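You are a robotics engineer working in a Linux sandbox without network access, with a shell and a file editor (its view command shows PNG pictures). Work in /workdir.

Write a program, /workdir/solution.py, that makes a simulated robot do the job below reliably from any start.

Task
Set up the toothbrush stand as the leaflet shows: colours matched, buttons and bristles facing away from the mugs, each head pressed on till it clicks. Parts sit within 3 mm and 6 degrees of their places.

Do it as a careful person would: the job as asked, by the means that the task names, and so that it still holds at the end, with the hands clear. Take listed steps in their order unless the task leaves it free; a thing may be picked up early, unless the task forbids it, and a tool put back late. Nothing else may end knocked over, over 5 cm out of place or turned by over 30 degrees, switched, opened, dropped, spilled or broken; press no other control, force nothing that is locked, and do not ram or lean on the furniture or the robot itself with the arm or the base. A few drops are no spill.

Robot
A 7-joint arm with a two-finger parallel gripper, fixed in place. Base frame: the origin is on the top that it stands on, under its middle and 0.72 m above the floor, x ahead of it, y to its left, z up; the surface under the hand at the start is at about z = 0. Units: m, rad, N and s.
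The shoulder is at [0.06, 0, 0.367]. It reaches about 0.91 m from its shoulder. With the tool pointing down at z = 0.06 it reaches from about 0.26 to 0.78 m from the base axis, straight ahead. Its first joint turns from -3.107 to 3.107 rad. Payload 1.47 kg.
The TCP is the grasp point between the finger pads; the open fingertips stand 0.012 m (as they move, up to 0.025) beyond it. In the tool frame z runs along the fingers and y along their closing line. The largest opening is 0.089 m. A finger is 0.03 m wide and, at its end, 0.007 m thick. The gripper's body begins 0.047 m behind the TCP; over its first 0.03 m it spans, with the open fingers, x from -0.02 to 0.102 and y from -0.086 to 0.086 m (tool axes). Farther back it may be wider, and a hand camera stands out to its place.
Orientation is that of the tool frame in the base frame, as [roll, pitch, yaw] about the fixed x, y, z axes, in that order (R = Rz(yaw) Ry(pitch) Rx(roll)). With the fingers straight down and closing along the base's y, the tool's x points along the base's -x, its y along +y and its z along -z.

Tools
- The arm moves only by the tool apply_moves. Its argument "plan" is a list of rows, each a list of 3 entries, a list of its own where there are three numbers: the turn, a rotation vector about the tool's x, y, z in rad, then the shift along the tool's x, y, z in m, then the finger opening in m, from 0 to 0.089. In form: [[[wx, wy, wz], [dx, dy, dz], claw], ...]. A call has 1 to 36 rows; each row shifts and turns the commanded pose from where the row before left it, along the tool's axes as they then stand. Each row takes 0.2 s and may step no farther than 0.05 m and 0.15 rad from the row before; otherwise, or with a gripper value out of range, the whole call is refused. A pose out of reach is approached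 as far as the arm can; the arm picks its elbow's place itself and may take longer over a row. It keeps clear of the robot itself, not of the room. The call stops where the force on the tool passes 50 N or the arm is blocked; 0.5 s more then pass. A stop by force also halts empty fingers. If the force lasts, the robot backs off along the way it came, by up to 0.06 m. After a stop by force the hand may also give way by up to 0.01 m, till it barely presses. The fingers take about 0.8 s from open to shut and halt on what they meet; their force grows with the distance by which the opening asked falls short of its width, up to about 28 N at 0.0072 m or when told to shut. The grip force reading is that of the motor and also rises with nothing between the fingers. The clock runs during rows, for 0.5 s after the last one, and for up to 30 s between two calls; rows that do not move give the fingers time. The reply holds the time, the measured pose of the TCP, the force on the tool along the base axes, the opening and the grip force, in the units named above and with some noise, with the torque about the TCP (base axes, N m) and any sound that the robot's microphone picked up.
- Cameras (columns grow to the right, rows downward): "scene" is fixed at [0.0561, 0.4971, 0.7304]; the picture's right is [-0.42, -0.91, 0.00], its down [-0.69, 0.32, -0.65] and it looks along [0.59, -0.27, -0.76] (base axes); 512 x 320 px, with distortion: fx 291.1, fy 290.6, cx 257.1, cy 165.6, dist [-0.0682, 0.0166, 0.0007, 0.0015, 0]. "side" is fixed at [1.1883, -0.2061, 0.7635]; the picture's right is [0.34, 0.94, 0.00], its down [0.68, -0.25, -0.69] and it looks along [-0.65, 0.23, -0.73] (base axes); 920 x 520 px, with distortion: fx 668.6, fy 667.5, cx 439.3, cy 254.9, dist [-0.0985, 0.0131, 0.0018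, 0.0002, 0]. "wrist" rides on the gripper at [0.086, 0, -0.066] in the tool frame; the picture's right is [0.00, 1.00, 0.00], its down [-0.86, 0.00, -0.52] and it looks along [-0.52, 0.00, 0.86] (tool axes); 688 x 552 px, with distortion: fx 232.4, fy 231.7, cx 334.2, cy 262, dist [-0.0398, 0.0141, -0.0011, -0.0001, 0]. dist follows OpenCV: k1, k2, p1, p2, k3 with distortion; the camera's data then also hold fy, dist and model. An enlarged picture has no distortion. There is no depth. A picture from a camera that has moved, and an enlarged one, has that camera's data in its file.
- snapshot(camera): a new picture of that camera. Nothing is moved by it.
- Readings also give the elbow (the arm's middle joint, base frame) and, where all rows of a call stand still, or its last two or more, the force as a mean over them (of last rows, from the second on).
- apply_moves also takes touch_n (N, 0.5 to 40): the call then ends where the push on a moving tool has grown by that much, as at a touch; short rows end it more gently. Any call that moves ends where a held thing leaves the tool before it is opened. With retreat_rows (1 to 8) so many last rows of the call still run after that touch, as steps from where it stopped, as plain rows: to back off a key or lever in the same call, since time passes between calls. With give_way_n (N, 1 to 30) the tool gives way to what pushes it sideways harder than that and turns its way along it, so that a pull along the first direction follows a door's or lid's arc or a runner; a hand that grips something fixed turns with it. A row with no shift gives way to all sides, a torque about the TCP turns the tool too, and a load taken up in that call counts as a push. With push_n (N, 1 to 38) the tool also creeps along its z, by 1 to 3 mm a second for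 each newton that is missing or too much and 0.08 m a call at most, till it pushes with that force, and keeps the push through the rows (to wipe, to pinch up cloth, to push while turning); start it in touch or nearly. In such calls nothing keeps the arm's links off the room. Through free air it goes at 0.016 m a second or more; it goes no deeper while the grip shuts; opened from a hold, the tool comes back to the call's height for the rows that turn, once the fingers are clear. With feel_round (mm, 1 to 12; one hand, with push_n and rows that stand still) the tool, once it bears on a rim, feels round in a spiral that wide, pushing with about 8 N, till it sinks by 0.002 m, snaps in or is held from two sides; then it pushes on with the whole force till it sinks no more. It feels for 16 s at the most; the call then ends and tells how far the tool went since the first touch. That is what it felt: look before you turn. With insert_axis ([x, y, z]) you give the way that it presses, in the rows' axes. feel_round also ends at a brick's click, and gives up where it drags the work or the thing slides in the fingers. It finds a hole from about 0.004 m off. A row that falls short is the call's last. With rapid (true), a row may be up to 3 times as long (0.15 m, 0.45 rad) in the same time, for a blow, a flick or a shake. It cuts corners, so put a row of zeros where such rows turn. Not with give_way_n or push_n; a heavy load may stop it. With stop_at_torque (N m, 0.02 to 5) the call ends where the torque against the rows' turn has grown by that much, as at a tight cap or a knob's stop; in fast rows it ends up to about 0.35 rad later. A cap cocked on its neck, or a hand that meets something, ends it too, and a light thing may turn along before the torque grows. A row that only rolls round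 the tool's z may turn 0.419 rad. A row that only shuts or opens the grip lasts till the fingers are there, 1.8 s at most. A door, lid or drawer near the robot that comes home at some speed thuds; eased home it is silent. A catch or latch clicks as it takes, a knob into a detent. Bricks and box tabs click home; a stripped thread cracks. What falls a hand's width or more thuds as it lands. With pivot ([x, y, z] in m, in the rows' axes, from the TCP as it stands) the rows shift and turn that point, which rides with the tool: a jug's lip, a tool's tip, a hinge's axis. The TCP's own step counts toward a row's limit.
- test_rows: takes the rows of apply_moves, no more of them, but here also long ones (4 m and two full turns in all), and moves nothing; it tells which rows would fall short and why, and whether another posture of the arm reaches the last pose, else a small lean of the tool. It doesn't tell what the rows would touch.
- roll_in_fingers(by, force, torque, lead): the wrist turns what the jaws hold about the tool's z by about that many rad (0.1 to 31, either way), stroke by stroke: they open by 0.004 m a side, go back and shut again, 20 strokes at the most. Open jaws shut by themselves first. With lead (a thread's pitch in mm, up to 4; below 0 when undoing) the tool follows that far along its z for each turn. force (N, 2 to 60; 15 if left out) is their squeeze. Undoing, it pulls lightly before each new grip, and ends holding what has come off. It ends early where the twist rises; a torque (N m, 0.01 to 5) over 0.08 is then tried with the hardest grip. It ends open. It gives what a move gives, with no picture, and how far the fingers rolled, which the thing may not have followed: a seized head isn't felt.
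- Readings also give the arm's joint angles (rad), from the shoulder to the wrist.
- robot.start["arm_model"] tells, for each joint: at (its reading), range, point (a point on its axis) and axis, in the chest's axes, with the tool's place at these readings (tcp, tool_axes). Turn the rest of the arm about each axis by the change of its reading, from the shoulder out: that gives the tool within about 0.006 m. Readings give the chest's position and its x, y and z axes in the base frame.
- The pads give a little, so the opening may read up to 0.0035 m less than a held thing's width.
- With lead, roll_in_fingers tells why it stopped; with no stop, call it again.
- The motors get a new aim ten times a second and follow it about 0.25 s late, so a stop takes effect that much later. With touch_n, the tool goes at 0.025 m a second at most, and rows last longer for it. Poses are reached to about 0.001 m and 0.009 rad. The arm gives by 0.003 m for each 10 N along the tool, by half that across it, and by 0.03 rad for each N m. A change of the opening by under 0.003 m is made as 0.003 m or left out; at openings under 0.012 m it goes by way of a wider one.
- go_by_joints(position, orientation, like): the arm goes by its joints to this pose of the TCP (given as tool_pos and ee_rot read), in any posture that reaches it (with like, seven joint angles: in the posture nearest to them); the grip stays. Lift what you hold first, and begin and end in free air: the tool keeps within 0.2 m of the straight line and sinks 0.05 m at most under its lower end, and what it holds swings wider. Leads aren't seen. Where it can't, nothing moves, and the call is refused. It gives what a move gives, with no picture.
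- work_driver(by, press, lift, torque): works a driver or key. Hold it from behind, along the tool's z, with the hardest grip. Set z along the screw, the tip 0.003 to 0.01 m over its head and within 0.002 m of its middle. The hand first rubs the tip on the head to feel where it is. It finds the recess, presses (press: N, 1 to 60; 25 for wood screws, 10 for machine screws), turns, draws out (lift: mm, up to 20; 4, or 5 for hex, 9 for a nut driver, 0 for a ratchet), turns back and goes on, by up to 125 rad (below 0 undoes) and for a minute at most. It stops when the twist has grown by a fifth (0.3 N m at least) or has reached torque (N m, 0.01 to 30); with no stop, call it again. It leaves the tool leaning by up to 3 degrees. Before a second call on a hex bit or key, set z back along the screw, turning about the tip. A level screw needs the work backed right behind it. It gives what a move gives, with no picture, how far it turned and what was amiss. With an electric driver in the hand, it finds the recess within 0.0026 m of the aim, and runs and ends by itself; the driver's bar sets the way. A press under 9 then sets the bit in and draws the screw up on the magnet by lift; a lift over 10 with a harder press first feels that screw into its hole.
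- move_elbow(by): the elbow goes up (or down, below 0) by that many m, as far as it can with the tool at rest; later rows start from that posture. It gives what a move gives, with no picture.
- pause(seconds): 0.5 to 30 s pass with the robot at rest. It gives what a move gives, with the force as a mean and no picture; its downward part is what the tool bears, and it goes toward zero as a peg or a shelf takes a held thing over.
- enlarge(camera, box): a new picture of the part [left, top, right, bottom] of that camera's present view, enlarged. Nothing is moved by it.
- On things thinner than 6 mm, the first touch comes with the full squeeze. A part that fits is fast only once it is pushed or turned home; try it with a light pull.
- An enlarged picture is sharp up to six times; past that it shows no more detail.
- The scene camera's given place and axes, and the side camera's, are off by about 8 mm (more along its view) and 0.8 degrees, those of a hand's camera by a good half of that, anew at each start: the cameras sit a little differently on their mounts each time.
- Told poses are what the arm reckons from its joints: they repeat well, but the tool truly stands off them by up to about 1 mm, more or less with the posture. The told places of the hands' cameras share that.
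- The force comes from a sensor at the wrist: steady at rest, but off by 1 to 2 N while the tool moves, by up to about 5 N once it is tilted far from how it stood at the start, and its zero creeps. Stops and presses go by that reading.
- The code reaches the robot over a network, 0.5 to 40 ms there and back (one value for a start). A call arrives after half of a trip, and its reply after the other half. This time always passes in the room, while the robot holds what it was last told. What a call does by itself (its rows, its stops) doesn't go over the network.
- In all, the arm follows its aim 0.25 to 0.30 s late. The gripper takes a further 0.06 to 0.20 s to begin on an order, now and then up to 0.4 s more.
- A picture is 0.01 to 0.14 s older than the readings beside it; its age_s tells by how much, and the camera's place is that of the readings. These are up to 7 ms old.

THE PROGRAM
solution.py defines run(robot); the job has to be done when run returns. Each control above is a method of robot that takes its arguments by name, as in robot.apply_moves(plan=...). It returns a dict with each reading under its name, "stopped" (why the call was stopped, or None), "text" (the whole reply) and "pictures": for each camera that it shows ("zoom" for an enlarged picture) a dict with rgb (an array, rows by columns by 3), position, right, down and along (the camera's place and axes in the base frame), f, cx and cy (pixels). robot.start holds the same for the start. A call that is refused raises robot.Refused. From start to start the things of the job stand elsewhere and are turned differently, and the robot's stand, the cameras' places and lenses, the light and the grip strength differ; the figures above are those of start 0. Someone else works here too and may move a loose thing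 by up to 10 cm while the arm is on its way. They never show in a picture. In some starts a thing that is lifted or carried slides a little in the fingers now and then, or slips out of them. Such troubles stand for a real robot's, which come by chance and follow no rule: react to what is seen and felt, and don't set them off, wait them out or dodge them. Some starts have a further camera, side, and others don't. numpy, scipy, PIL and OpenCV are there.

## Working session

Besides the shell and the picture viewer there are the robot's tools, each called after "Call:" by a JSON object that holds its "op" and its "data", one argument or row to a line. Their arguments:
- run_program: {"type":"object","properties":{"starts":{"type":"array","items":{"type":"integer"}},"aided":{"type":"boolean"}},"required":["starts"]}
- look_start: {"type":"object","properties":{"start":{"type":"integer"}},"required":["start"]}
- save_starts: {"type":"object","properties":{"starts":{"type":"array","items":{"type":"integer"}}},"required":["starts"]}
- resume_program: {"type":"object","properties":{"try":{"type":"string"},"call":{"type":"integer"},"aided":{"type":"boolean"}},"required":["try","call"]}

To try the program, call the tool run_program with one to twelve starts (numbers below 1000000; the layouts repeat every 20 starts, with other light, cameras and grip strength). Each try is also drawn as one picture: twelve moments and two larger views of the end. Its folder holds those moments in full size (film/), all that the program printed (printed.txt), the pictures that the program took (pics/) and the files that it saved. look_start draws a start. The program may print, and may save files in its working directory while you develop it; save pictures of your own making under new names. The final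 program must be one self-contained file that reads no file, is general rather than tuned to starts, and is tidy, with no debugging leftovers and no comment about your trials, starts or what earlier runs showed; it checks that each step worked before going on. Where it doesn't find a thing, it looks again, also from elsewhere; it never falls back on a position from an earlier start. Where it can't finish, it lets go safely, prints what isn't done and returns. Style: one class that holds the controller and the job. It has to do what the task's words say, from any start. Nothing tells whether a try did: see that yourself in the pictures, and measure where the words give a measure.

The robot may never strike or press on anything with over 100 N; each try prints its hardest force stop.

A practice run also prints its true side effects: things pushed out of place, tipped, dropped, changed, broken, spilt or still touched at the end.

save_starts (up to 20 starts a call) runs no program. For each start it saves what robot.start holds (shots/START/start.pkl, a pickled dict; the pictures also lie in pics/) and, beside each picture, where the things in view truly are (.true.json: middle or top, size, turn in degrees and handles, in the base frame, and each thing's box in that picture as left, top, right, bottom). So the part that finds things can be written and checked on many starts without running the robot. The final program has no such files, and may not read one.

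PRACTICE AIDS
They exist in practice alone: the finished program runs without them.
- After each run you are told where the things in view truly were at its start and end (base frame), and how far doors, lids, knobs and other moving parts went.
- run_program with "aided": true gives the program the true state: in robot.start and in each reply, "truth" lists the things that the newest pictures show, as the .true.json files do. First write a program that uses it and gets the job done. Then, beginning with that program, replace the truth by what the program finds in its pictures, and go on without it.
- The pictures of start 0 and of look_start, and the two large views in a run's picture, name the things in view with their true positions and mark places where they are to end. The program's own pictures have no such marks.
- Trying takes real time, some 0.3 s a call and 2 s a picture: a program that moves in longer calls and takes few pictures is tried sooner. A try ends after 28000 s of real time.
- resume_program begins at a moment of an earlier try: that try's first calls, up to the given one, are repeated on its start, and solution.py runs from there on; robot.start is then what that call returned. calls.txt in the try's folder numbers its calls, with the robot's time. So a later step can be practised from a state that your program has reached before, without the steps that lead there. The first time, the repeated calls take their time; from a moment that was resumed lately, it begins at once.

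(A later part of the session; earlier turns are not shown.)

```bash
cd /workdir && cat src/d_arm.py
```

```text
# For each kind, in millimetres: width at the grip, height of the grip's middle and its distance from the fingertips.
GRIPS = {"mug": (52, 56, 12), "tube": (19, 74, 12), "handle": (27, 97, 10), "ring": (19.6, 6, 4), "head": (14.4, 16, 6)}
# For a part that lies: widths and heights at which it can be gripped.
LYING_GRIPS = {"mug": ((53, 42), (51, 56)), "tube": ((31, 16), (32, 34), (35, 55)), "ring": ((19.6, 5),),
               "handle": ((27, 30), (27, 60), (27, 85), (25, 105)), "head": ((14.4, 15), (13, 22))}
# Which way the camera, in the stand's frame, best sees a part go into its seat.
VANTAGE = {"tube": np.pi, "handle": np.pi / 2, "ring": np.pi / 2, "head": np.pi / 2}
# How far above its seat a part's foot first meets what takes it.
ENTRY = {"mug": 8 * MM, "tube": 14 * MM, "handle": 22 * MM, "ring": SHAFT - SHOULDER, "head": SHAFT - NECK}
# How far a pose may be off, in shifts and turns: for a part on the mat, in its seat or fallen, and for the stand.
STANDING = np.array([5 * MM, 5 * MM, 0, 0, 0, 20 * DEG])
SEATED = np.array([0.7 * MM, 0.7 * MM, MM, 1.5 * DEG, 1.5 * DEG, 8 * DEG])
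FALLEN = np.array([4 * MM, 4 * MM, 4 * MM, 8 * DEG, 8 * DEG, 20 * DEG])
STEADY = np.array([MM, MM, 0.6 * MM, 0.1 * DEG, 0.1 * DEG, 0.3 * DEG])
# The same for a held part, in millimetres and degrees along and about the tool's axes.
IN_HAND = {"mug": (1, 0.7, 3, 1.5, 3, 0), "tube": (1, 1, 2, 3, 3, 1), "handle": (1, 0.7, 3, 1.5, 3, 3),
           "ring": (1, 0.7, 2, 1, 2, 0), "head": (1, 0.7, 3, 1.5, 3, 0.5)}
# Points on the slab that the arm is bolted to.
SLAB = np.mgrid[-0.07:0.131:0.01, -0.22:0.221:0.01, 0.105:0.11].reshape(3, -1).T
STILL = [[0.0] * 3, [0.0] * 3]
CELL, CELLS = 5 * MM, 520


class Setback(Exception):
    """A step did not work out; a new look may mend it."""


def cells_of(points):
    return tuple(np.moveaxis(np.clip(points[..., :2] / CELL + CELLS / 2, 0, CELLS - 1).astype(int), -1, 0))


def pads_only(thing, grasp, width):
    """Whether nothing of the hand but its pads would touch the part; `grasp` is the tool's pose in its frame."""
    return distance_to(hand_shape(round(width, 3))[2:] + CAMERA_BODY, skin(thing, inverse(grasp))) > MM


@lru_cache(maxsize=None)
def upright_grasps(kind, colour):
    """The grasps on a part that stands, each with a cost for how awkward it is and the width that it holds."""
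    width, height, depth = np.array(GRIPS[kind]) * MM
    headings = {"tube": (0, 180), "handle": range(30, 151, 10)}.get(kind, range(0, 360, 15))
    found = []
    stances = [(lean, np.clip(-20 * MM * lean, -6 * MM, 6 * MM) * (kind == "ring"), 4 * lean ** 2)
               for lean in np.arange(-0.9, 0.71, 0.1)]
    stances += [(0, aside * MM, 4) for aside in (-9, -6, -3, 3, 6, 9) if kind == "ring"]
    for heading, (lean, aside, cost) in product(np.array(headings) * DEG, stances):
        level = max(height, 2 * MM + depth * np.cos(lean) + (13 * MM - abs(aside)) * abs(np.sin(lean)))
        grasp = frame(pointing(heading, lean), UP * level) @ frame(None, (aside, 0, depth - fingertip(width)))
        if pads_only(new_thing(kind, colour), grasp, width):
            found.append((cost + 0.3 * np.cos(heading) ** 2 * (kind in ("handle", "head")), grasp, width))
    return found


def lying_grasps(thing):
    """The same for a part that lies: the fingers close across it and stay just above what it lies on."""
    floor, along, found = lowest(thing.shape, thing.pose), np.arctan2(*thing.pose[1::-1, 2]), []
    for (width, height), side, lean in product(np.array(LYING_GRIPS[thing.kind]) * MM, (0, np.pi),
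                                               np.arange(-1.1, 0.81, 0.1)):
        corner = (np.clip(30 * MM * lean, -11 * MM, 11 * MM), 0, fingertip(width))
        tool = frame(pointing(along + side, lean), carry(thing.pose, UP * height) - UP * 12 * MM)
        tool = tool @ frame(None, np.negative(corner))
        tool = raised(tool, max(0, floor + 1.5 * MM - lowest(hand_shape(round(width, 3))[:2], tool)))
        grasp = inverse(thing.pose) @ tool
        if pads_only(thing, grasp, width):
            found.append((lean ** 4 + tilt_of(grasp @ np.diag([1, -1, -1, 1])) ** 2 / 2, grasp, width))
    return found


class ToothbrushStand:
    """The controller of the arm and its camera, and the job."""

    def __init__(self, robot):
        start, model = robot.start, robot.start["arm_model"]
        self.robot = robot
        self.read(start)
        self.grip = OPEN
        chest = frame(np.array(start["chest axes"]).T, start["chest position"])
        self.rest, self.limits = np.array(model["at"]), np.array(model["range"])
        self.pivots, self.axes = carry(chest, model["point"]), np.array(model["axis"]) @ chest[:3, :3].T
        self.axes /= np.linalg.norm(self.axes, axis=1, keepdims=True)
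        self.rest_tool = chest @ frame(Rotation.from_matrix(np.array(model["tool_axes"]).T).as_matrix(), model["tcp"])
        self.white = white_of(start["pictures"]["wrist"]["rgb"])
        self.lens = make_view(start["pictures"]["wrist"], self.white)
        self.mount = inverse(self.tool) @ self.lens.told
        self.correction = np.eye(4)
        self.mat = 8 * MM
        self.stand, self.surveyed, self.things = None, None, []
        self.clutter = self.floor = np.empty((0, 3))
        self.held, self.in_hand = None, None
        self.unloaded, self.mistaken = self.force, []
        self.doubtful = self.just_looked = False

    # Moving

    def read(self, reply):
        self.reply = reply
        self.tool = frame(Rotation.from_euler("xyz", reply["ee_rot"]).as_matrix(), reply["tool_pos"])
        self.opening, self.force = reply["gripper_width"], np.array(reply["ft_force"])

    def rows_through(self, poses, step):
        """Rows from where the tool is through these poses, none longer than `step`."""
        rows, here = [], self.tool
        for pose in poses:
            spin, shift = turn_between(here, pose), pose[:3, 3] - here[:3, 3]
            count = int(max(np.linalg.norm(shift) / step, np.linalg.norm(spin) / 0.14)) + 1
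            for _ in range(count):
                rows.append([(spin @ here[:3, :3] / count).tolist(), (shift @ here[:3, :3] / count).tolist(), self.grip])
                here = frame(turn(spin / count) @ here[:3, :3], here[:3, 3] + shift / count)
        return rows

    def play(self, rows, **options):
        """Run the rows; True if a touch that was asked for ended them."""
        for first in range(0, len(rows), 36):
            self.read(self.robot.apply_moves(plan=rows[first:first + 36], **options))
            dbg_reply(self, rows, options)  #DBG
            stopped = self.reply["stopped"]
            if self.held and not self.holds():
                raise Setback(f"the {self.held.name} slipped out of the fingers")
            if stopped and "touch_n" not in options:
                raise Setback(f"the move was stopped: {stopped}")
            if stopped:
                return True
        return False

    def holds(self):
        return (self.reply["gripper_force"] > 3 and self.opening > 2 * MM
                and "left the tool" not in (self.reply["stopped"] or ""))

    def move(self, *poses, step=0.03, **options):
        return self.play(self.rows_through(poses, step) + [[*STILL, self.grip]], **options)

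        self.grip = float(np.clip(opening, 0, OPEN))
        self.play([[*STILL, self.grip]] * 3)

    def azimuth(self, pose):
        return np.arctan2(*(pose[:2, 3] - self.pivots[0, :2])[::-1])

    def wrist_turn(self, pose):
        """The turn of the hand from where its camera looks toward the robot: about the last joint's angle."""
        return wrap(self.azimuth(pose) - heading_of(pose) - np.pi)

    def postures(self, poses):
        """For each pose: the joint angles with the elbow up, the joints' places and the strain (inf: out of reach)."""
        poses = np.array(poses)
        joints = np.array([[self.azimuth(pose), 0.3, 0, 2.0, 0, 0.9, self.wrist_turn(pose)] for pose in poses])
        for _ in range(20):
            axes, origin = np.tile(np.eye(3), (len(poses), 1, 1)), np.zeros((len(poses), 3))
            places, hinges = [], []
            for i in range(7):
                places.append(axes @ self.pivots[i] + origin)
                hinges.append(axes @ self.axes[i])
                axes = axes @ Rotation.from_rotvec(np.outer(joints[:, i] - self.rest[i], self.axes[i])).as_matrix()
                origin = places[-1] - axes @ self.pivots[i]
            places, hinges = np.stack(places, 1), np.stack(hinges, 1)
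            tcp = axes @ self.rest_tool[:3, 3] + origin
            spin = Rotation.from_matrix(poses[:, :3, :3] @ (axes @ self.rest_tool[:3, :3]).transpose(0, 2, 1))
            miss = np.c_[poses[:, :3, 3] - tcp, 0.3 * spin.as_rotvec()]
            rates = np.concatenate([np.cross(hinges, tcp[:, None] - places), 0.3 * hinges], axis=2)
            rates[:, 2] = 0
            step = (rates @ np.linalg.solve(rates.transpose(0, 2, 1) @ rates + 1e-4 * np.eye(6), miss[..., None]))[..., 0]
            joints = np.clip(joints + step / np.maximum(1, abs(step).max(1, keepdims=True) / 0.5), *self.limits.T)
        places = np.concatenate([places, places[:, 5:6] + hinges[:, 5:6] * np.array([[0.035], [-0.035]])], axis=1)
        elbow, roll, pitch, last = joints[:, 3:].T
        room = np.array([(elbow - 0.62) / 0.5, (3.14 - elbow) / 0.2, (1.75 - abs(roll)) / 0.9, (pitch - 0.12) / 0.3,
                         (2.85 - abs(last)) / 0.7])
        strain = (np.clip(1 - room, 0, None) ** 2).sum(0)
        strain[(room.min(0) < 0) | (np.linalg.norm(miss, axis=1) > MM)] = np.inf
        return joints, places, strain

    # Keeping clear

    def others(self, *left_out):
        return [thing for thing in [self.stand, *self.things]
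                if thing is not None and thing.pose is not None and not any(thing is out for out in left_out)]

    def seated(self):
        return [thing for thing in self.things if thing.seat]

    def loose(self, *left_out):
        return [thing for thing in self.others(self.stand, *left_out) if not thing.seat]

    def obstacles(self, *left_out):
        return np.vstack([SLAB, self.clutter, *(skin(thing) for thing in self.others(self.held, *left_out))])

    @staticmethod
    def hand_room(pose, opening, points, floor):
        """The least distance between the hand at this pose and the points; the floor may come nearer."""
        solids = hand_shape(round(opening, 3)) + CAMERA_BODY
        near = points[abs(points - carry(pose, (0.02, 0, -0.06))).max(1) < 0.17]
        return min(distance_to(solids, carry(inverse(pose), near)), lowest(solids[2:], pose) - floor - 3 * MM,
                   10 * (lowest(solids[:2], pose) - floor))

    @staticmethod
    def arm_room(places, points):
        """The least distance between the arm's links and the points or the table."""
        least = places[:, 3:, 2].min() - 0.075
        points = points[points[:, 2] > least - 0.025]
        for joints in places if len(points) else ():
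            for a, b in ((joints[1], joints[3]), (joints[3], joints[5]), (joints[5], joints[6]), joints[7:]):
                share = np.clip((points - a) @ (b - a) / ((b - a) @ (b - a)), 0, 1)
                least = min(least, np.linalg.norm(points - a - np.outer(share, b - a), axis=1).min() - 0.055)
        return least

    def skyline(self, points):
        """For each cell of the table, the height of what stands on it or close by."""
        heights = np.full((CELLS, CELLS), self.mat, np.float32)
        np.maximum.at(heights, cells_of(points), points[:, 2])
        heights = cv2.dilate(heights, cv2.getStructuringElement(cv2.MORPH_ELLIPSE, (7, 7)))
        # Loose parts may have been moved, so the empty hand passes over the tallest of them.
        loose = [HEIGHT[thing.kind] for thing in self.things if not thing.seat and not self.held]
        return np.maximum(heights, self.mat + max(loose, default=0))

    def arc(self, goal):
        """Poses from the tool to the goal round the robot's base, with the last joint kept in its range."""
        start, base = self.tool, self.pivots[0] * [1, 1, 0]
        sweep = self.azimuth(goal) - self.azimuth(start)
        spin = sweep - (self.wrist_turn(goal) - self.wrist_turn(start))
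        lean = turn_between(start, upright(0, 0, 0, -spin) @ goal)
        near, far = start[:3, 3] - base, turn(-UP * sweep) @ (goal[:3, 3] - base)
        count = 3 * int(max(np.linalg.norm(goal[:3, 3] - start[:3, 3]) / 0.02, abs(spin) / 0.11,
                            np.linalg.norm(lean) / 0.08) + 3)
        shares = (1 - np.cos(np.linspace(0, np.pi, count + 1))) / 4 + np.linspace(0, 0.5, count + 1)
        return np.array([frame(turn(UP * spin * s) @ turn(lean * s) @ start[:3, :3],
                               base + turn(UP * sweep * s) @ (near + (far - near) * s)) for s in shares])

    def route(self, goal):
        """A clear way, within reach, to the goal or above it; it keeps a load low and over the mat."""
        arc, points = self.arc(goal), self.obstacles()
        skyline, body = self.skyline(points), hand_skin(round(max(self.opening, self.grip), 3))
        slide = np.zeros(len(body))
        if self.held:
            # A load may slide down in the fingers, so it passes higher over things than over the bare mat.
            load = skin(self.held, self.in_hand)[::3]
            body, slide = np.vstack([body, load]), np.r_[slide, [min(0.03, HEIGHT[self.held.kind] / 3)] * len(load)]
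        body, ends = body @ arc[:, :3, :3].transpose(0, 2, 1), arc[[0, -1], 2, 3]
        across, phase = np.cross(UP, goal[:3, 3] - self.tool[:3, 3]), np.linspace(0, np.pi, len(arc))
        across /= max(np.linalg.norm(across), 0.2)
        ways = []
        for bow, bend in product(np.arange(-0.15, 0.16, 0.05), (-0.04, 0, 0.04)):
            track = arc[:, :3, 3] + np.outer(bow * np.sin(phase) + bend * np.sin(2 * phase), across)
            under = skyline[cells_of(body + track[:, None])]
            level = np.maximum((under + slide * (under > self.mat + MM) - body[..., 2]).max(1) + 0.02, ends.min())
            level[[0, -1]] = np.maximum(level[[0, -1]], ends)
            level = np.minimum(np.maximum.accumulate(level), np.maximum.accumulate(level[::-1])[::-1])
            run = np.r_[0, np.cumsum(np.linalg.norm(np.diff(track[:, :2], axis=0), axis=1))]
            track[:, 2] = (level - 2 * np.maximum(abs(run[:, None] - run) - 0.015, 0)).max(1)
            off_mat = cKDTree(self.floor[:, :2]).query(track[:, :2])[0] if self.held else 0
            cost = np.gradient(run) @ (0.05 + track[:, 2] - ends.min() + 4 * np.maximum(off_mat - 0.02, 0))
            ways += [(cost + extra, track + UP * extra) for extra in (0, 0.06)]
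        for _, track in sorted(ways, key=lambda way: way[0]):
            path = [frame(pose[:3, :3], point) for pose, point in zip(arc[::3], track[::3])]
            _, places, strain = self.postures(path[2:])
            if np.isfinite(strain).all() and self.arm_room(places[::-2], points) > 4 * MM:
                return path
        return None

    def travel(self, goal):
        """Go to the goal, or as low above it as is surely clear; if need be, with the fingers straight down first."""
        path = self.route(goal)
        if path is None:
            dbg('detour')  #DBG
            halfway = self.pivots[0] * [1, 1, 0] + turn(UP * self.azimuth(goal)) @ [0.45, 0, 0.3]
            self.follow(self.route(frame(pointing(heading_of(goal), 0), halfway)))
            path = self.route(goal)
        self.follow(path)

    def follow(self, path):
        if path is None:
            raise Setback("no clear way for the hand")
        self.move(path[0], *path, step=0.035)
        sag = self.postures(path[-1:])[1][0, 3, 2] - self.reply["elbow"][2]
        if sag > 0.05:
            dbg('elbow', sag)  #DBG
            self.read(self.robot.move_elbow(by=float(sag)))
        self.unloaded = self.force

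    def unfold(self, goal):
        """Go up, then by the joints to the goal, with the elbow up and the last joint mid-range."""
        self.move(raised(self.tool, max(0, goal[2, 3] - self.tool[2, 3])))
        self.read(self.robot.go_by_joints(position=goal[:3, 3].tolist(), like=self.postures([goal])[0][0].tolist(),
                                          orientation=Rotation.from_matrix(goal[:3, :3]).as_euler("xyz").tolist()))
        self.move(goal)
```

```bash
cd /workdir && cat src/e_look.py src/f_plan.py
```

```text
    # Looking

    def look(self, at=None):
        """A picture of the hand camera; with `at`, enlarged round these points."""
        if at is None:
            picture = self.robot.snapshot(camera="wrist")["pictures"]["wrist"]
        else:
            self.lens.pose = self.tool @ self.mount @ self.correction
            pixels = np.clip(project(self.lens, at), 0, self.lens.size)
            half = np.clip((np.ptp(pixels, axis=0) / 2 + 12) / self.lens.size, 1 / 12, 0.5).max() * self.lens.size
            middle = np.clip((pixels.min(0) + pixels.max(0)) / 2, half, self.lens.size - half)
            box = np.r_[middle - half, middle + half].astype(int).tolist()
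            picture = self.robot.enlarge(camera="wrist", box=box)["pictures"]["zoom"]
        view = make_view(picture, self.white)
        view.pose, self.mount = view.told @ self.correction, inverse(self.tool) @ view.told
        view.hand = [SimpleNamespace(pose=self.tool, shape=hand_shape(round(self.opening, 3)))]
        dbg_view(self, view)  #DBG
        return view

    def close_up(self, thing):
        return self.look(carry(thing.pose, skin_of(thing.kind, thing.colour) * [1.3, 1.3, 1]))

    def viewpoint(self, target, wrist_turn, lean, distance):
        """The tool pose from which the camera looks at the target."""
        tool = frame(pointing(self.azimuth(frame(None, target)) + np.pi - wrist_turn, lean))
        camera = tool @ self.mount
        return shifted(tool, target - distance * camera[:3, 2] - camera[:3, 3])

    def locate_stand(self):
        """Find the stand roughly, from the first pictures or else by looking round."""
        guesses = [find_stand(make_view(picture, white_of(picture["rgb"])), self.mat + PLATE)
                   for picture in self.robot.start["pictures"].values()]
        targets = [pose[:3, 3] for score, pose, _ in sorted(guesses, key=lambda guess: -guess[0]) if score > 0.7]
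        targets += [self.pivots[0] * [1, 1, 0] + turn(UP * angle * DEG) @ [0.45, 0, 0]
                    for angle in (0, -50, 50, -95, 95)]
        for target in targets:
            goal = self.viewpoint(target, 0, -0.2, 0.45)
            if np.isfinite(self.postures([goal])[2][0]):
                self.unfold(goal)
                view = self.look()
                score, pose, order = find_stand(view, self.mat + PLATE)
                if score > 0.85:
                    self.stand = self.stand or new_thing("stand", order)
                    self.move_stand(pose)
                    return view
        raise RuntimeError("the stand was not found")

    def move_stand(self, pose):
        """Note a new pose of the stand; what is seated on it goes along."""
        for thing in self.seated():
            thing.pose = pose @ inverse(self.surveyed) @ thing.pose
        self.stand.pose = self.surveyed = pose

    def calibrate(self, views):
        """Fit the stand's pose and the camera's true place on the hand to several pictures together."""
        first, correction, drift = self.stand.pose, self.correction, np.zeros(12)
        sigma = np.r_[20 * MM, 20 * MM, 1e-5, 1e-6, 1e-6, 5 * DEG, np.repeat([1e-6] * 2 if self.things else [5 * MM, DEG], 3)]
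        for reach in np.array([13, 10, 7, 5, 3, 2, 1.5, 1.5]) * MM:
            parts = []
            for view in views:
                line = outline(view, self.stand, self.seated())
                if len(line.pixels):
                    span = max(2.5, reach * view.focal[0] / depth_in(view, line.points).mean())
                    rates = np.c_[pixel_rates(view, line, self.stand.pose), -pixel_rates(view, line, view.pose)]
                    parts.append((rates, *find_edges(view, line, span), np.full(len(rates), max(1.0, span / 3))))
            if not parts:
                break
            drift += solve_edges(*map(np.concatenate, zip(*parts)), drift, sigma)
            self.move_stand(twisted(first, drift[:6], first))
            self.correction = correction @ frame(turn(drift[9:]), drift[6:9])
            for view in views:
                view.pose = view.told @ self.correction
        dbg('cal', (drift[6:9] / MM).round(2), (drift[9:] / DEG).round(2), show(self.stand.pose), likeness(views, self.stand, self.seated()))  #DBG

    def tour(self):
        """Pictures of the whole mat from several sides, and enlarged ones of the stand."""
        self.grip, wide, close = OPEN, [], []
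        for spot, wrist_turn, lean, distance in (((0.02, 0.02), 1.5, 0, 0.35), ((-0.17, -0.06), 0.5, -0.3, 0.36),
                                                 ((0, 0.02), 0, -0.4, 0.33), ((0, 0.02), -0.9, 0.15, 0.35),
                                                 ((0, 0.02), -1.7, -0.1, 0.34), ((0.18, -0.05), -0.3, 0, 0.36)):
            goal = self.viewpoint(carry(self.stand.pose, (*spot, 0)), wrist_turn, lean, distance)
            goal = raised(goal, max(0, 0.26 - goal[2, 3]))
            if self.route(goal):
                self.travel(goal)
                wide.append(self.look())
                if abs(spot[0]) < 0.1:
                    close.append(self.look(np.vstack([skin(thing) for thing in [self.stand, *self.seated()]])))
        if len(close) < 2:
            raise RuntimeError("the hand can't get round the stand")
        return wide, close

    def look_round(self):
        """A tour after which the stand's pose agrees with the pictures; if it doesn't, the stand is looked for."""
        for lost in (self.stand is None, True):
            first = [self.locate_stand()] if lost else []
            self.stand.pose = self.surveyed
            wide, close = self.tour()
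            dbg('stand', likeness(close, self.stand, self.seated()))  #DBG
            if lost or likeness(close, self.stand, self.seated()) < 0.7:
                self.calibrate(close)
            if likeness(close, self.stand, self.seated()) > (0.5 if self.things else 0.7):
                for view in first + wide:
                    view.pose = view.told @ self.correction
                return first + wide, close
        raise RuntimeError("the pictures of the stand don't agree")

    def survey(self):
        """Find the stand, the camera's true place, the parts and what else stands near."""
        wide, _ = self.look_round()
        self.things = [new_thing(kind, colour) for kind in ("mug", "handle", "ring") for colour in self.stand.colour]
        self.things += [new_thing("tube", None)] + [new_thing("head", None) for _ in ROW]
        for thing in self.things:
            self.search(thing, wide)
        points = np.vstack([triangulate(a, b) for a, b in zip(wide, wide[1:])])
        pins = [thing.pose[:3, 3] + UP * z for thing in self.others() if thing.kind == "head" for z in (5 * MM, 15 * MM)]
        self.clutter = np.vstack([self.without_parts(points), *pins])
        self.floor = self.floor_between(np.array([thing.pose[:2, 3] for thing in self.others()]))

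    def floor_between(self, places):
        """Points of the mat that lie between these places."""
        grid = np.mgrid[-1:1:0.015, -1:1:0.015].reshape(2, -1).T
        edges = ConvexHull(places, qhull_options="QJ").equations
        grid = grid[(grid @ edges[:, :2].T + edges[:, 2]).max(1) < -0.01]
        return np.c_[grid, np.full(len(grid), self.mat)]

    def without_parts(self, points):
        """Those of the points that lie close together, above the table and on none of the parts, and the leaflet."""
        points = points[(points[:, 2] > 0.04) & (np.linalg.norm(points - self.stand.pose[:3, 3], axis=1) < 0.7)
                        & (np.linalg.norm((points - self.pivots[0])[:, :2], axis=1) > 0.17)]
        known = np.vstack([skin(thing)[::5] for thing in self.others()])
        points = points[cKDTree(known).query(points)[0] > 0.03]
        points = points[cKDTree(points).query_ball_point(points, 0.03, return_length=True) > 3]
        return np.vstack([points, sheet_through(points)])

    def look_over(self):
        """Look at everything again: check that each part is where it was, and find those that are not."""
        wide, close = self.look_round()
        for thing in self.others(self.stand):
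            views, before = close if thing.seat else wide, thing.pose
            score = fit(views, thing, SEATED * [1, 1, 1, 0.3, 0.3, 0], self.others(thing), reach=2 * MM)
            dbg('still there', thing.name, round(score, 2), dbg_diff(thing.pose, before))  #DBG
            if score < 0.7 or np.linalg.norm(thing.pose[:3, 3] - before[:3, 3]) > 3 * MM:
                self.forget(thing)
            else:
                thing.pose = before
        for thing in self.things:
            if thing.pose is None:
                self.search(thing, wide)
                if thing.pose is not None and self.freedom(thing) is FALLEN:
                    self.study(thing)
                thing.tries += 2 * (thing.pose is None)

    def forget(self, thing, mistaken=False):
        if mistaken:
            self.mistaken.append((thing.kind, thing.pose[:3, 3]))
        thing.pose, thing.seat, thing.done = None, None, False

    def freedom(self, thing):
        if thing.seat:
            return SEATED
        return STANDING if tilt_of(thing.pose) < 1e-3 and abs(thing.pose[2, 3] - self.mat) < 1e-4 else FALLEN

    def settle(self, thing):
        """A part that is about upright on the mat stands on it."""
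        if not thing.seat and tilt_of(thing.pose) < 6 * DEG and abs(thing.pose[2, 3] - self.mat) < 4.5 * MM:
            thing.pose = upright(*thing.pose[:2, 3], self.mat, yaw_of(thing.pose))

    def guesses(self, thing, views):
        """Groups of poses, each with its seat, that a lost part may have: on the mat, in a seat, or fallen."""
        paints = {"head": ("white",), "mug": ()}.get(thing.kind, HUES)
        views = [unexplained(view, self.others(thing), paints) for view in views]
        grid = carry(self.stand.pose, np.mgrid[-0.55:0.55:2.5 * MM, -0.3:0.3:2.5 * MM, :1].reshape(3, -1).T) * [1, 1, 0]
        marks = grid + UP * (self.mat + probes_of(thing)[0][2])
        yield [(pose, None) for pose in guesses_for(views, thing, marks, [UP], 3)]
        yield [(raised(self.seat_pose(thing.kind, seat), gap * MM), seat)
               for seat in self.seats(thing, ready=False) for gap in ((0, 7, 13) if thing.kind == "head" else (0,))]
        marks = np.vstack([grid[k % 2::2] + UP * z for k, z in enumerate(np.arange(5, 75, 4) * MM)])
        yield [(pose, None) for pose in guesses_for(views, thing, marks, ANY_AXIS, 6)]

    def search(self, thing, views):
        """Find a part in pictures of the whole mat."""
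        others, best = self.others(thing), (0.75, None, None)
        for group in self.guesses(thing, views):
            for thing.pose, thing.seat in group:
                score = fit_freely(views, thing, self.freedom(thing), others)
                self.settle(thing)
                score += 0.15 * (self.freedom(thing) is not FALLEN)
                score -= 0.3 * sum(kind == thing.kind and np.linalg.norm(place - thing.pose[:3, 3]) < 0.01
                                   for kind, place in self.mistaken)
                dbg2('   cand', thing.name, thing.seat, round(score, 2), show(thing.pose))  #DBG
                best = max(best, (score, thing.pose, thing.seat), key=lambda entry: entry[0])
            thing.seat = None
            if best[0] > 1.05:
                break
        _, thing.pose, thing.seat = best
        dbg('search', thing.name, thing.seat, round(best[0], 2), show(thing.pose))  #DBG

    def study(self, thing):
        """Fit a fallen part to enlarged pictures from several sides."""
        views, others = [], self.others(thing)
        for wrist_turn in (-1.9, -0.6, 0.6, 1.9):
            for lean in (0, -0.5, 0.5):
                if path := self.route(self.viewpoint(skin(thing).mean(0), wrist_turn, lean, 0.24)):
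                    self.follow(path)
                    views.append(self.close_up(thing))
                    break
        if not views:
            return
        score = fit_freely(views, thing, FALLEN, others)
        self.settle(thing)
        dbg('study', thing.name, round(score, 2), show(thing.pose), 'lowest', lowest(thing.shape, thing.pose)); [dbg_draw(view, [thing], others, 'study') for view in views]  #DBG
        if score < 0.6:
            self.forget(thing, mistaken=True)

    # Planning

    def part(self, kind, colour):
        return next(thing for thing in self.things if (thing.kind, thing.colour) == (kind, colour))

    def beneath(self, thing, seat):
        """The parts that a ring or a head sits on."""
        kinds = {"ring": ("handle",), "head": ("handle", "ring")}.get(thing.kind, ())
        return [self.part(kind, seat) for kind in kinds if seat]

    def seats(self, thing, ready=True):
        """The seats that a part may go to; with `ready`, only where all beneath it is finished."""
        if thing.seat or thing.kind == "tube":
            return [thing.seat or "cup"]
        taken = [other.seat for other in self.things if other.kind == thing.kind]
        return [seat for seat in ([thing.colour] if thing.colour else self.stand.colour) if seat not in taken
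                and all(below.done if ready else below.seat for below in self.beneath(thing, seat))]

    def seat_pose(self, kind, seat):
        if kind == "tube":
            return self.stand.pose @ frame(None, (*CUP, 0))
        pose = self.stand.pose @ frame(None, (ROW[self.stand.colour.index(seat)], PAD_Y * (kind == "mug"), 0))
        handle = self.part("handle", seat)
        if kind in ("ring", "head") and handle.seat:
            pose = handle.pose @ upright(0, 0, 0, yaw_of(pose) - yaw_of(handle.pose))
        return pose @ frame(None, UP * {"ring": SHOULDER, "head": NECK}.get(kind, 0))

    @staticmethod
    def goals(thing, seat, pose):
        """The seat with each pose that the part may have there."""
        return [(seat, pose @ upright(0, 0, 0, spin)) for spin in np.arange(0, 359 * DEG, PERIOD[thing.kind])]

    def reach_costs(self, poses, rise):
        """For each pose, the arm's strain there and `rise` above, and the places of its joints."""
        _, places, strain = self.postures([*poses, *(raised(pose, rise) for pose in poses)])
        return strain.reshape(2, -1).max(0), places[:len(poses)]

    def room_cost(self, pose, places, opening, points, floor):
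        room = min(self.hand_room(pose, opening, points, floor), self.arm_room(places[None], points) - 5 * MM)
        return 3 * max(0, 1 - room / (14 * MM)) ** 2 if room > 2 * MM else np.inf

    def placing(self, thing, grasp, width, goals, cost=0.0, limit=12.0):
        """The cheapest way to set the part down with this grasp at one of the goals, or None."""
        tools, best = np.array([pose @ grasp for _, pose in goals]).reshape(-1, 4, 4), None
        if not len(tools) or tools[:, 2, 2].min() > -0.4:
            return None
        totals, places = self.reach_costs(tools, 0.045)
        start = self.wrist_turn(thing.pose @ grasp)
        for i, ((seat, _), tool) in enumerate(zip(goals, tools)):
            totals[i] += cost + 0.05 * abs(self.wrist_turn(tool) - start)
            if seat and thing.kind in VANTAGE:
                totals[i] += 0.3 - 0.3 * np.cos(heading_of(tool) - yaw_of(self.stand.pose) - VANTAGE[thing.kind])
        around = {seat: self.obstacles(thing, *self.beneath(thing, seat)) for seat in {seat for seat, _ in goals}}
        loose = np.vstack([SLAB, *map(skin, self.loose(thing))])
        for i in np.argsort(totals):
            seat, goal = goals[i]
            points, gap = (loose, MM) if seat else (around[seat], 0.015)
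            if totals[i] < limit and distance_to(thing.shape, carry(inverse(goal), points)) > gap:
                total = totals[i] + self.room_cost(tools[i], places[i], width + 8 * MM, around[seat], self.mat)
                if total < limit:
                    best, limit = SimpleNamespace(thing=thing, grasp=grasp, width=width, seat=seat, goal=goal,
                                                  cost=total), total
        return best

    def plan(self, thing, goals):
        """The cheapest way to take the part and set it down at one of the goals, or None."""
        options = lying_grasps(thing) if is_lying(thing) else upright_grasps(thing.kind, thing.colour)
        costs, grasps, widths = map(np.array, zip(*options))
        picks, points = thing.pose @ grasps, self.obstacles(thing, *self.beneath(thing, thing.seat))
        strain, places = self.reach_costs(picks, 0.06)
        costs = costs + strain + [sum(2 * np.exp(-(np.linalg.norm(turn_between(pick, tried)) / 0.4) ** 2)
                                      for tried in thing.failed) for pick in picks]
        best, limit, floor = None, 12.0, min(self.mat, lowest(thing.shape, thing.pose))
        for k in np.argsort(costs):
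            if costs[k] < limit:
                cost = costs[k] + self.room_cost(picks[k], places[k], widths[k] + 16 * MM, points, floor)
                if cost < limit and (plan := self.placing(thing, grasps[k], widths[k], goals, cost, limit + 0.1)):
                    best, limit = plan, plan.cost - 0.1
        return best

    def plan_seat(self, thing, seats):
        return self.plan(thing, [goal for seat in seats
                                 for goal in self.goals(thing, seat, self.seat_pose(thing.kind, seat))])

    def choose(self, todo):
        """The next move among these parts: the one that is cheap and leaves the others cheap."""
        def outlook(plan):
            thing, before = plan.thing, (plan.thing.pose, plan.thing.seat)
            thing.pose, thing.seat = plan.goal, plan.seat
            rest = [self.plan_seat(other, self.seats(other)) for other in todo if other is not thing]
            thing.pose, thing.seat = before
            return 1.2 * plan.cost + sum(later.cost if later else 12 for later in rest)

        plans = [self.plan_seat(thing, [seat]) for thing in todo for seat in self.seats(thing)]
        return min(filter(None, plans), key=outlook, default=None)

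    def free_spots(self, thing, away_from=()):
        """A few roomy places on the mat, in easy reach."""
        feet = self.floor[abs(np.linalg.norm((self.floor - self.pivots[0])[:, :2], axis=1) - 0.53) < 0.19]
        for other in away_from:
            feet = feet[np.linalg.norm((feet - skin(other).mean(0))[:, :2], axis=1) > 0.12]
        room = cKDTree(self.obstacles(thing)[:, :2]).query(feet[:, :2])[0]
        scores = (room > 0.035) * (1 + np.minimum(room, 0.07) - 0.1 * np.linalg.norm(feet - thing.pose[:3, 3], axis=1))
        return feet[peaks(scores, feet, 0.045, 6)]

    def goals_aside(self, thing, tilt=0.0, away_from=()):
        """Poses of the part on the free spots, with this tilt and turned every way."""
        hinge = np.cross(thing.pose[:3, 2], UP)
        axes = turn(hinge / (np.linalg.norm(hinge) + 1e-9) * (tilt_of(thing.pose) - tilt)) @ thing.pose[:3, :3]
        rest = frame(axes, -axes @ UP * HEIGHT[thing.kind] / 2)
        rest = raised(rest, -lowest(thing.shape, rest))
        return [(None, upright(*spot, yaw) @ rest) for spot in self.free_spots(thing, away_from)
                for yaw in np.arange(0, 360, 15) * DEG]

    def plan_rescue(self, thing):
        """A way to stand a lying part up, or else to lay it where that is easier."""
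        # A ring that is tipped over half way drops flat by itself.
        standing = self.goals_aside(thing, 40 * DEG * (thing.kind == "ring"))
        plan = self.plan(thing, standing)
        if plan and plan.cost < 5:
            return plan
        lying, handy = self.goals_aside(thing, tilt_of(thing.pose)), []
        for cost, grasp, width in lying_grasps(thing):
            if up := self.placing(thing, grasp, width, standing, cost):
                handy.append(self.placing(thing, grasp, width + 10 * MM, lying, up.cost, plan.cost - 2 if plan else 10))
        handy = sorted(filter(None, handy), key=lambda later: later.cost)
        return self.plan(thing, [(None, later.goal) for later in handy if later.cost < handy[0].cost + 1]) or plan

    def plan_aside(self, thing, away_from=()):
        """A way to stand the part on a free spot, facing about as it will have to."""
        facing = [goal for spot in self.free_spots(thing, away_from)
                  for goal in self.goals(thing, None, upright(*spot, yaw_of(self.stand.pose)))]
        return self.plan(thing, facing) or self.plan(thing, self.goals_aside(thing, 0, away_from))

    def hindrance(self, thing):
        """The loose neighbour without which, and without all nearer ones, there is a way to move the part."""
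        ends = cKDTree([skin(thing).mean(0), *(self.seat_pose(thing.kind, seat)[:3, 3] for seat in self.seats(thing))])
        loose = sorted(self.loose(thing), key=lambda other: ends.query(skin(other).mean(0))[0])[:6]
        poses, found = [other.pose for other in loose], None
        for other in loose:
            other.pose = None
            if self.plan_rescue(thing) if is_lying(thing) else self.plan_seat(thing, self.seats(thing)):
                found = other
                break
        for other, pose in zip(loose, poses):
            other.pose = pose
        return found

    def make_way(self, thing):
        """For a part that can't be set in one move: a move that takes it, or what hinders it, to a free spot."""
        other = self.hindrance(thing)
        if other and other.tries < TRIES and (plan := self.plan_aside(other, away_from=(thing, other))):
            return plan
        return None if is_lying(thing) else self.plan_aside(thing)

    def next_plan(self):
        """Fallen parts are stood up first; then comes the leaflet's earliest unfinished step."""
        left = [thing for thing in self.others(self.stand) if not thing.done and thing.tries < TRIES]
        for thing in filter(is_lying, left):
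            if plan := self.plan_rescue(thing):
                return plan
        for kind in ORDER:
            todo = [thing for thing in left if thing.kind == kind and self.seats(thing)]
            ready = [thing for thing in todo if not is_lying(thing)]
            plan = self.choose([thing for thing in ready if thing.seat] or ready)
            if plan := plan or next(filter(None, map(self.make_way, todo)), None):
                return plan
        return None
```

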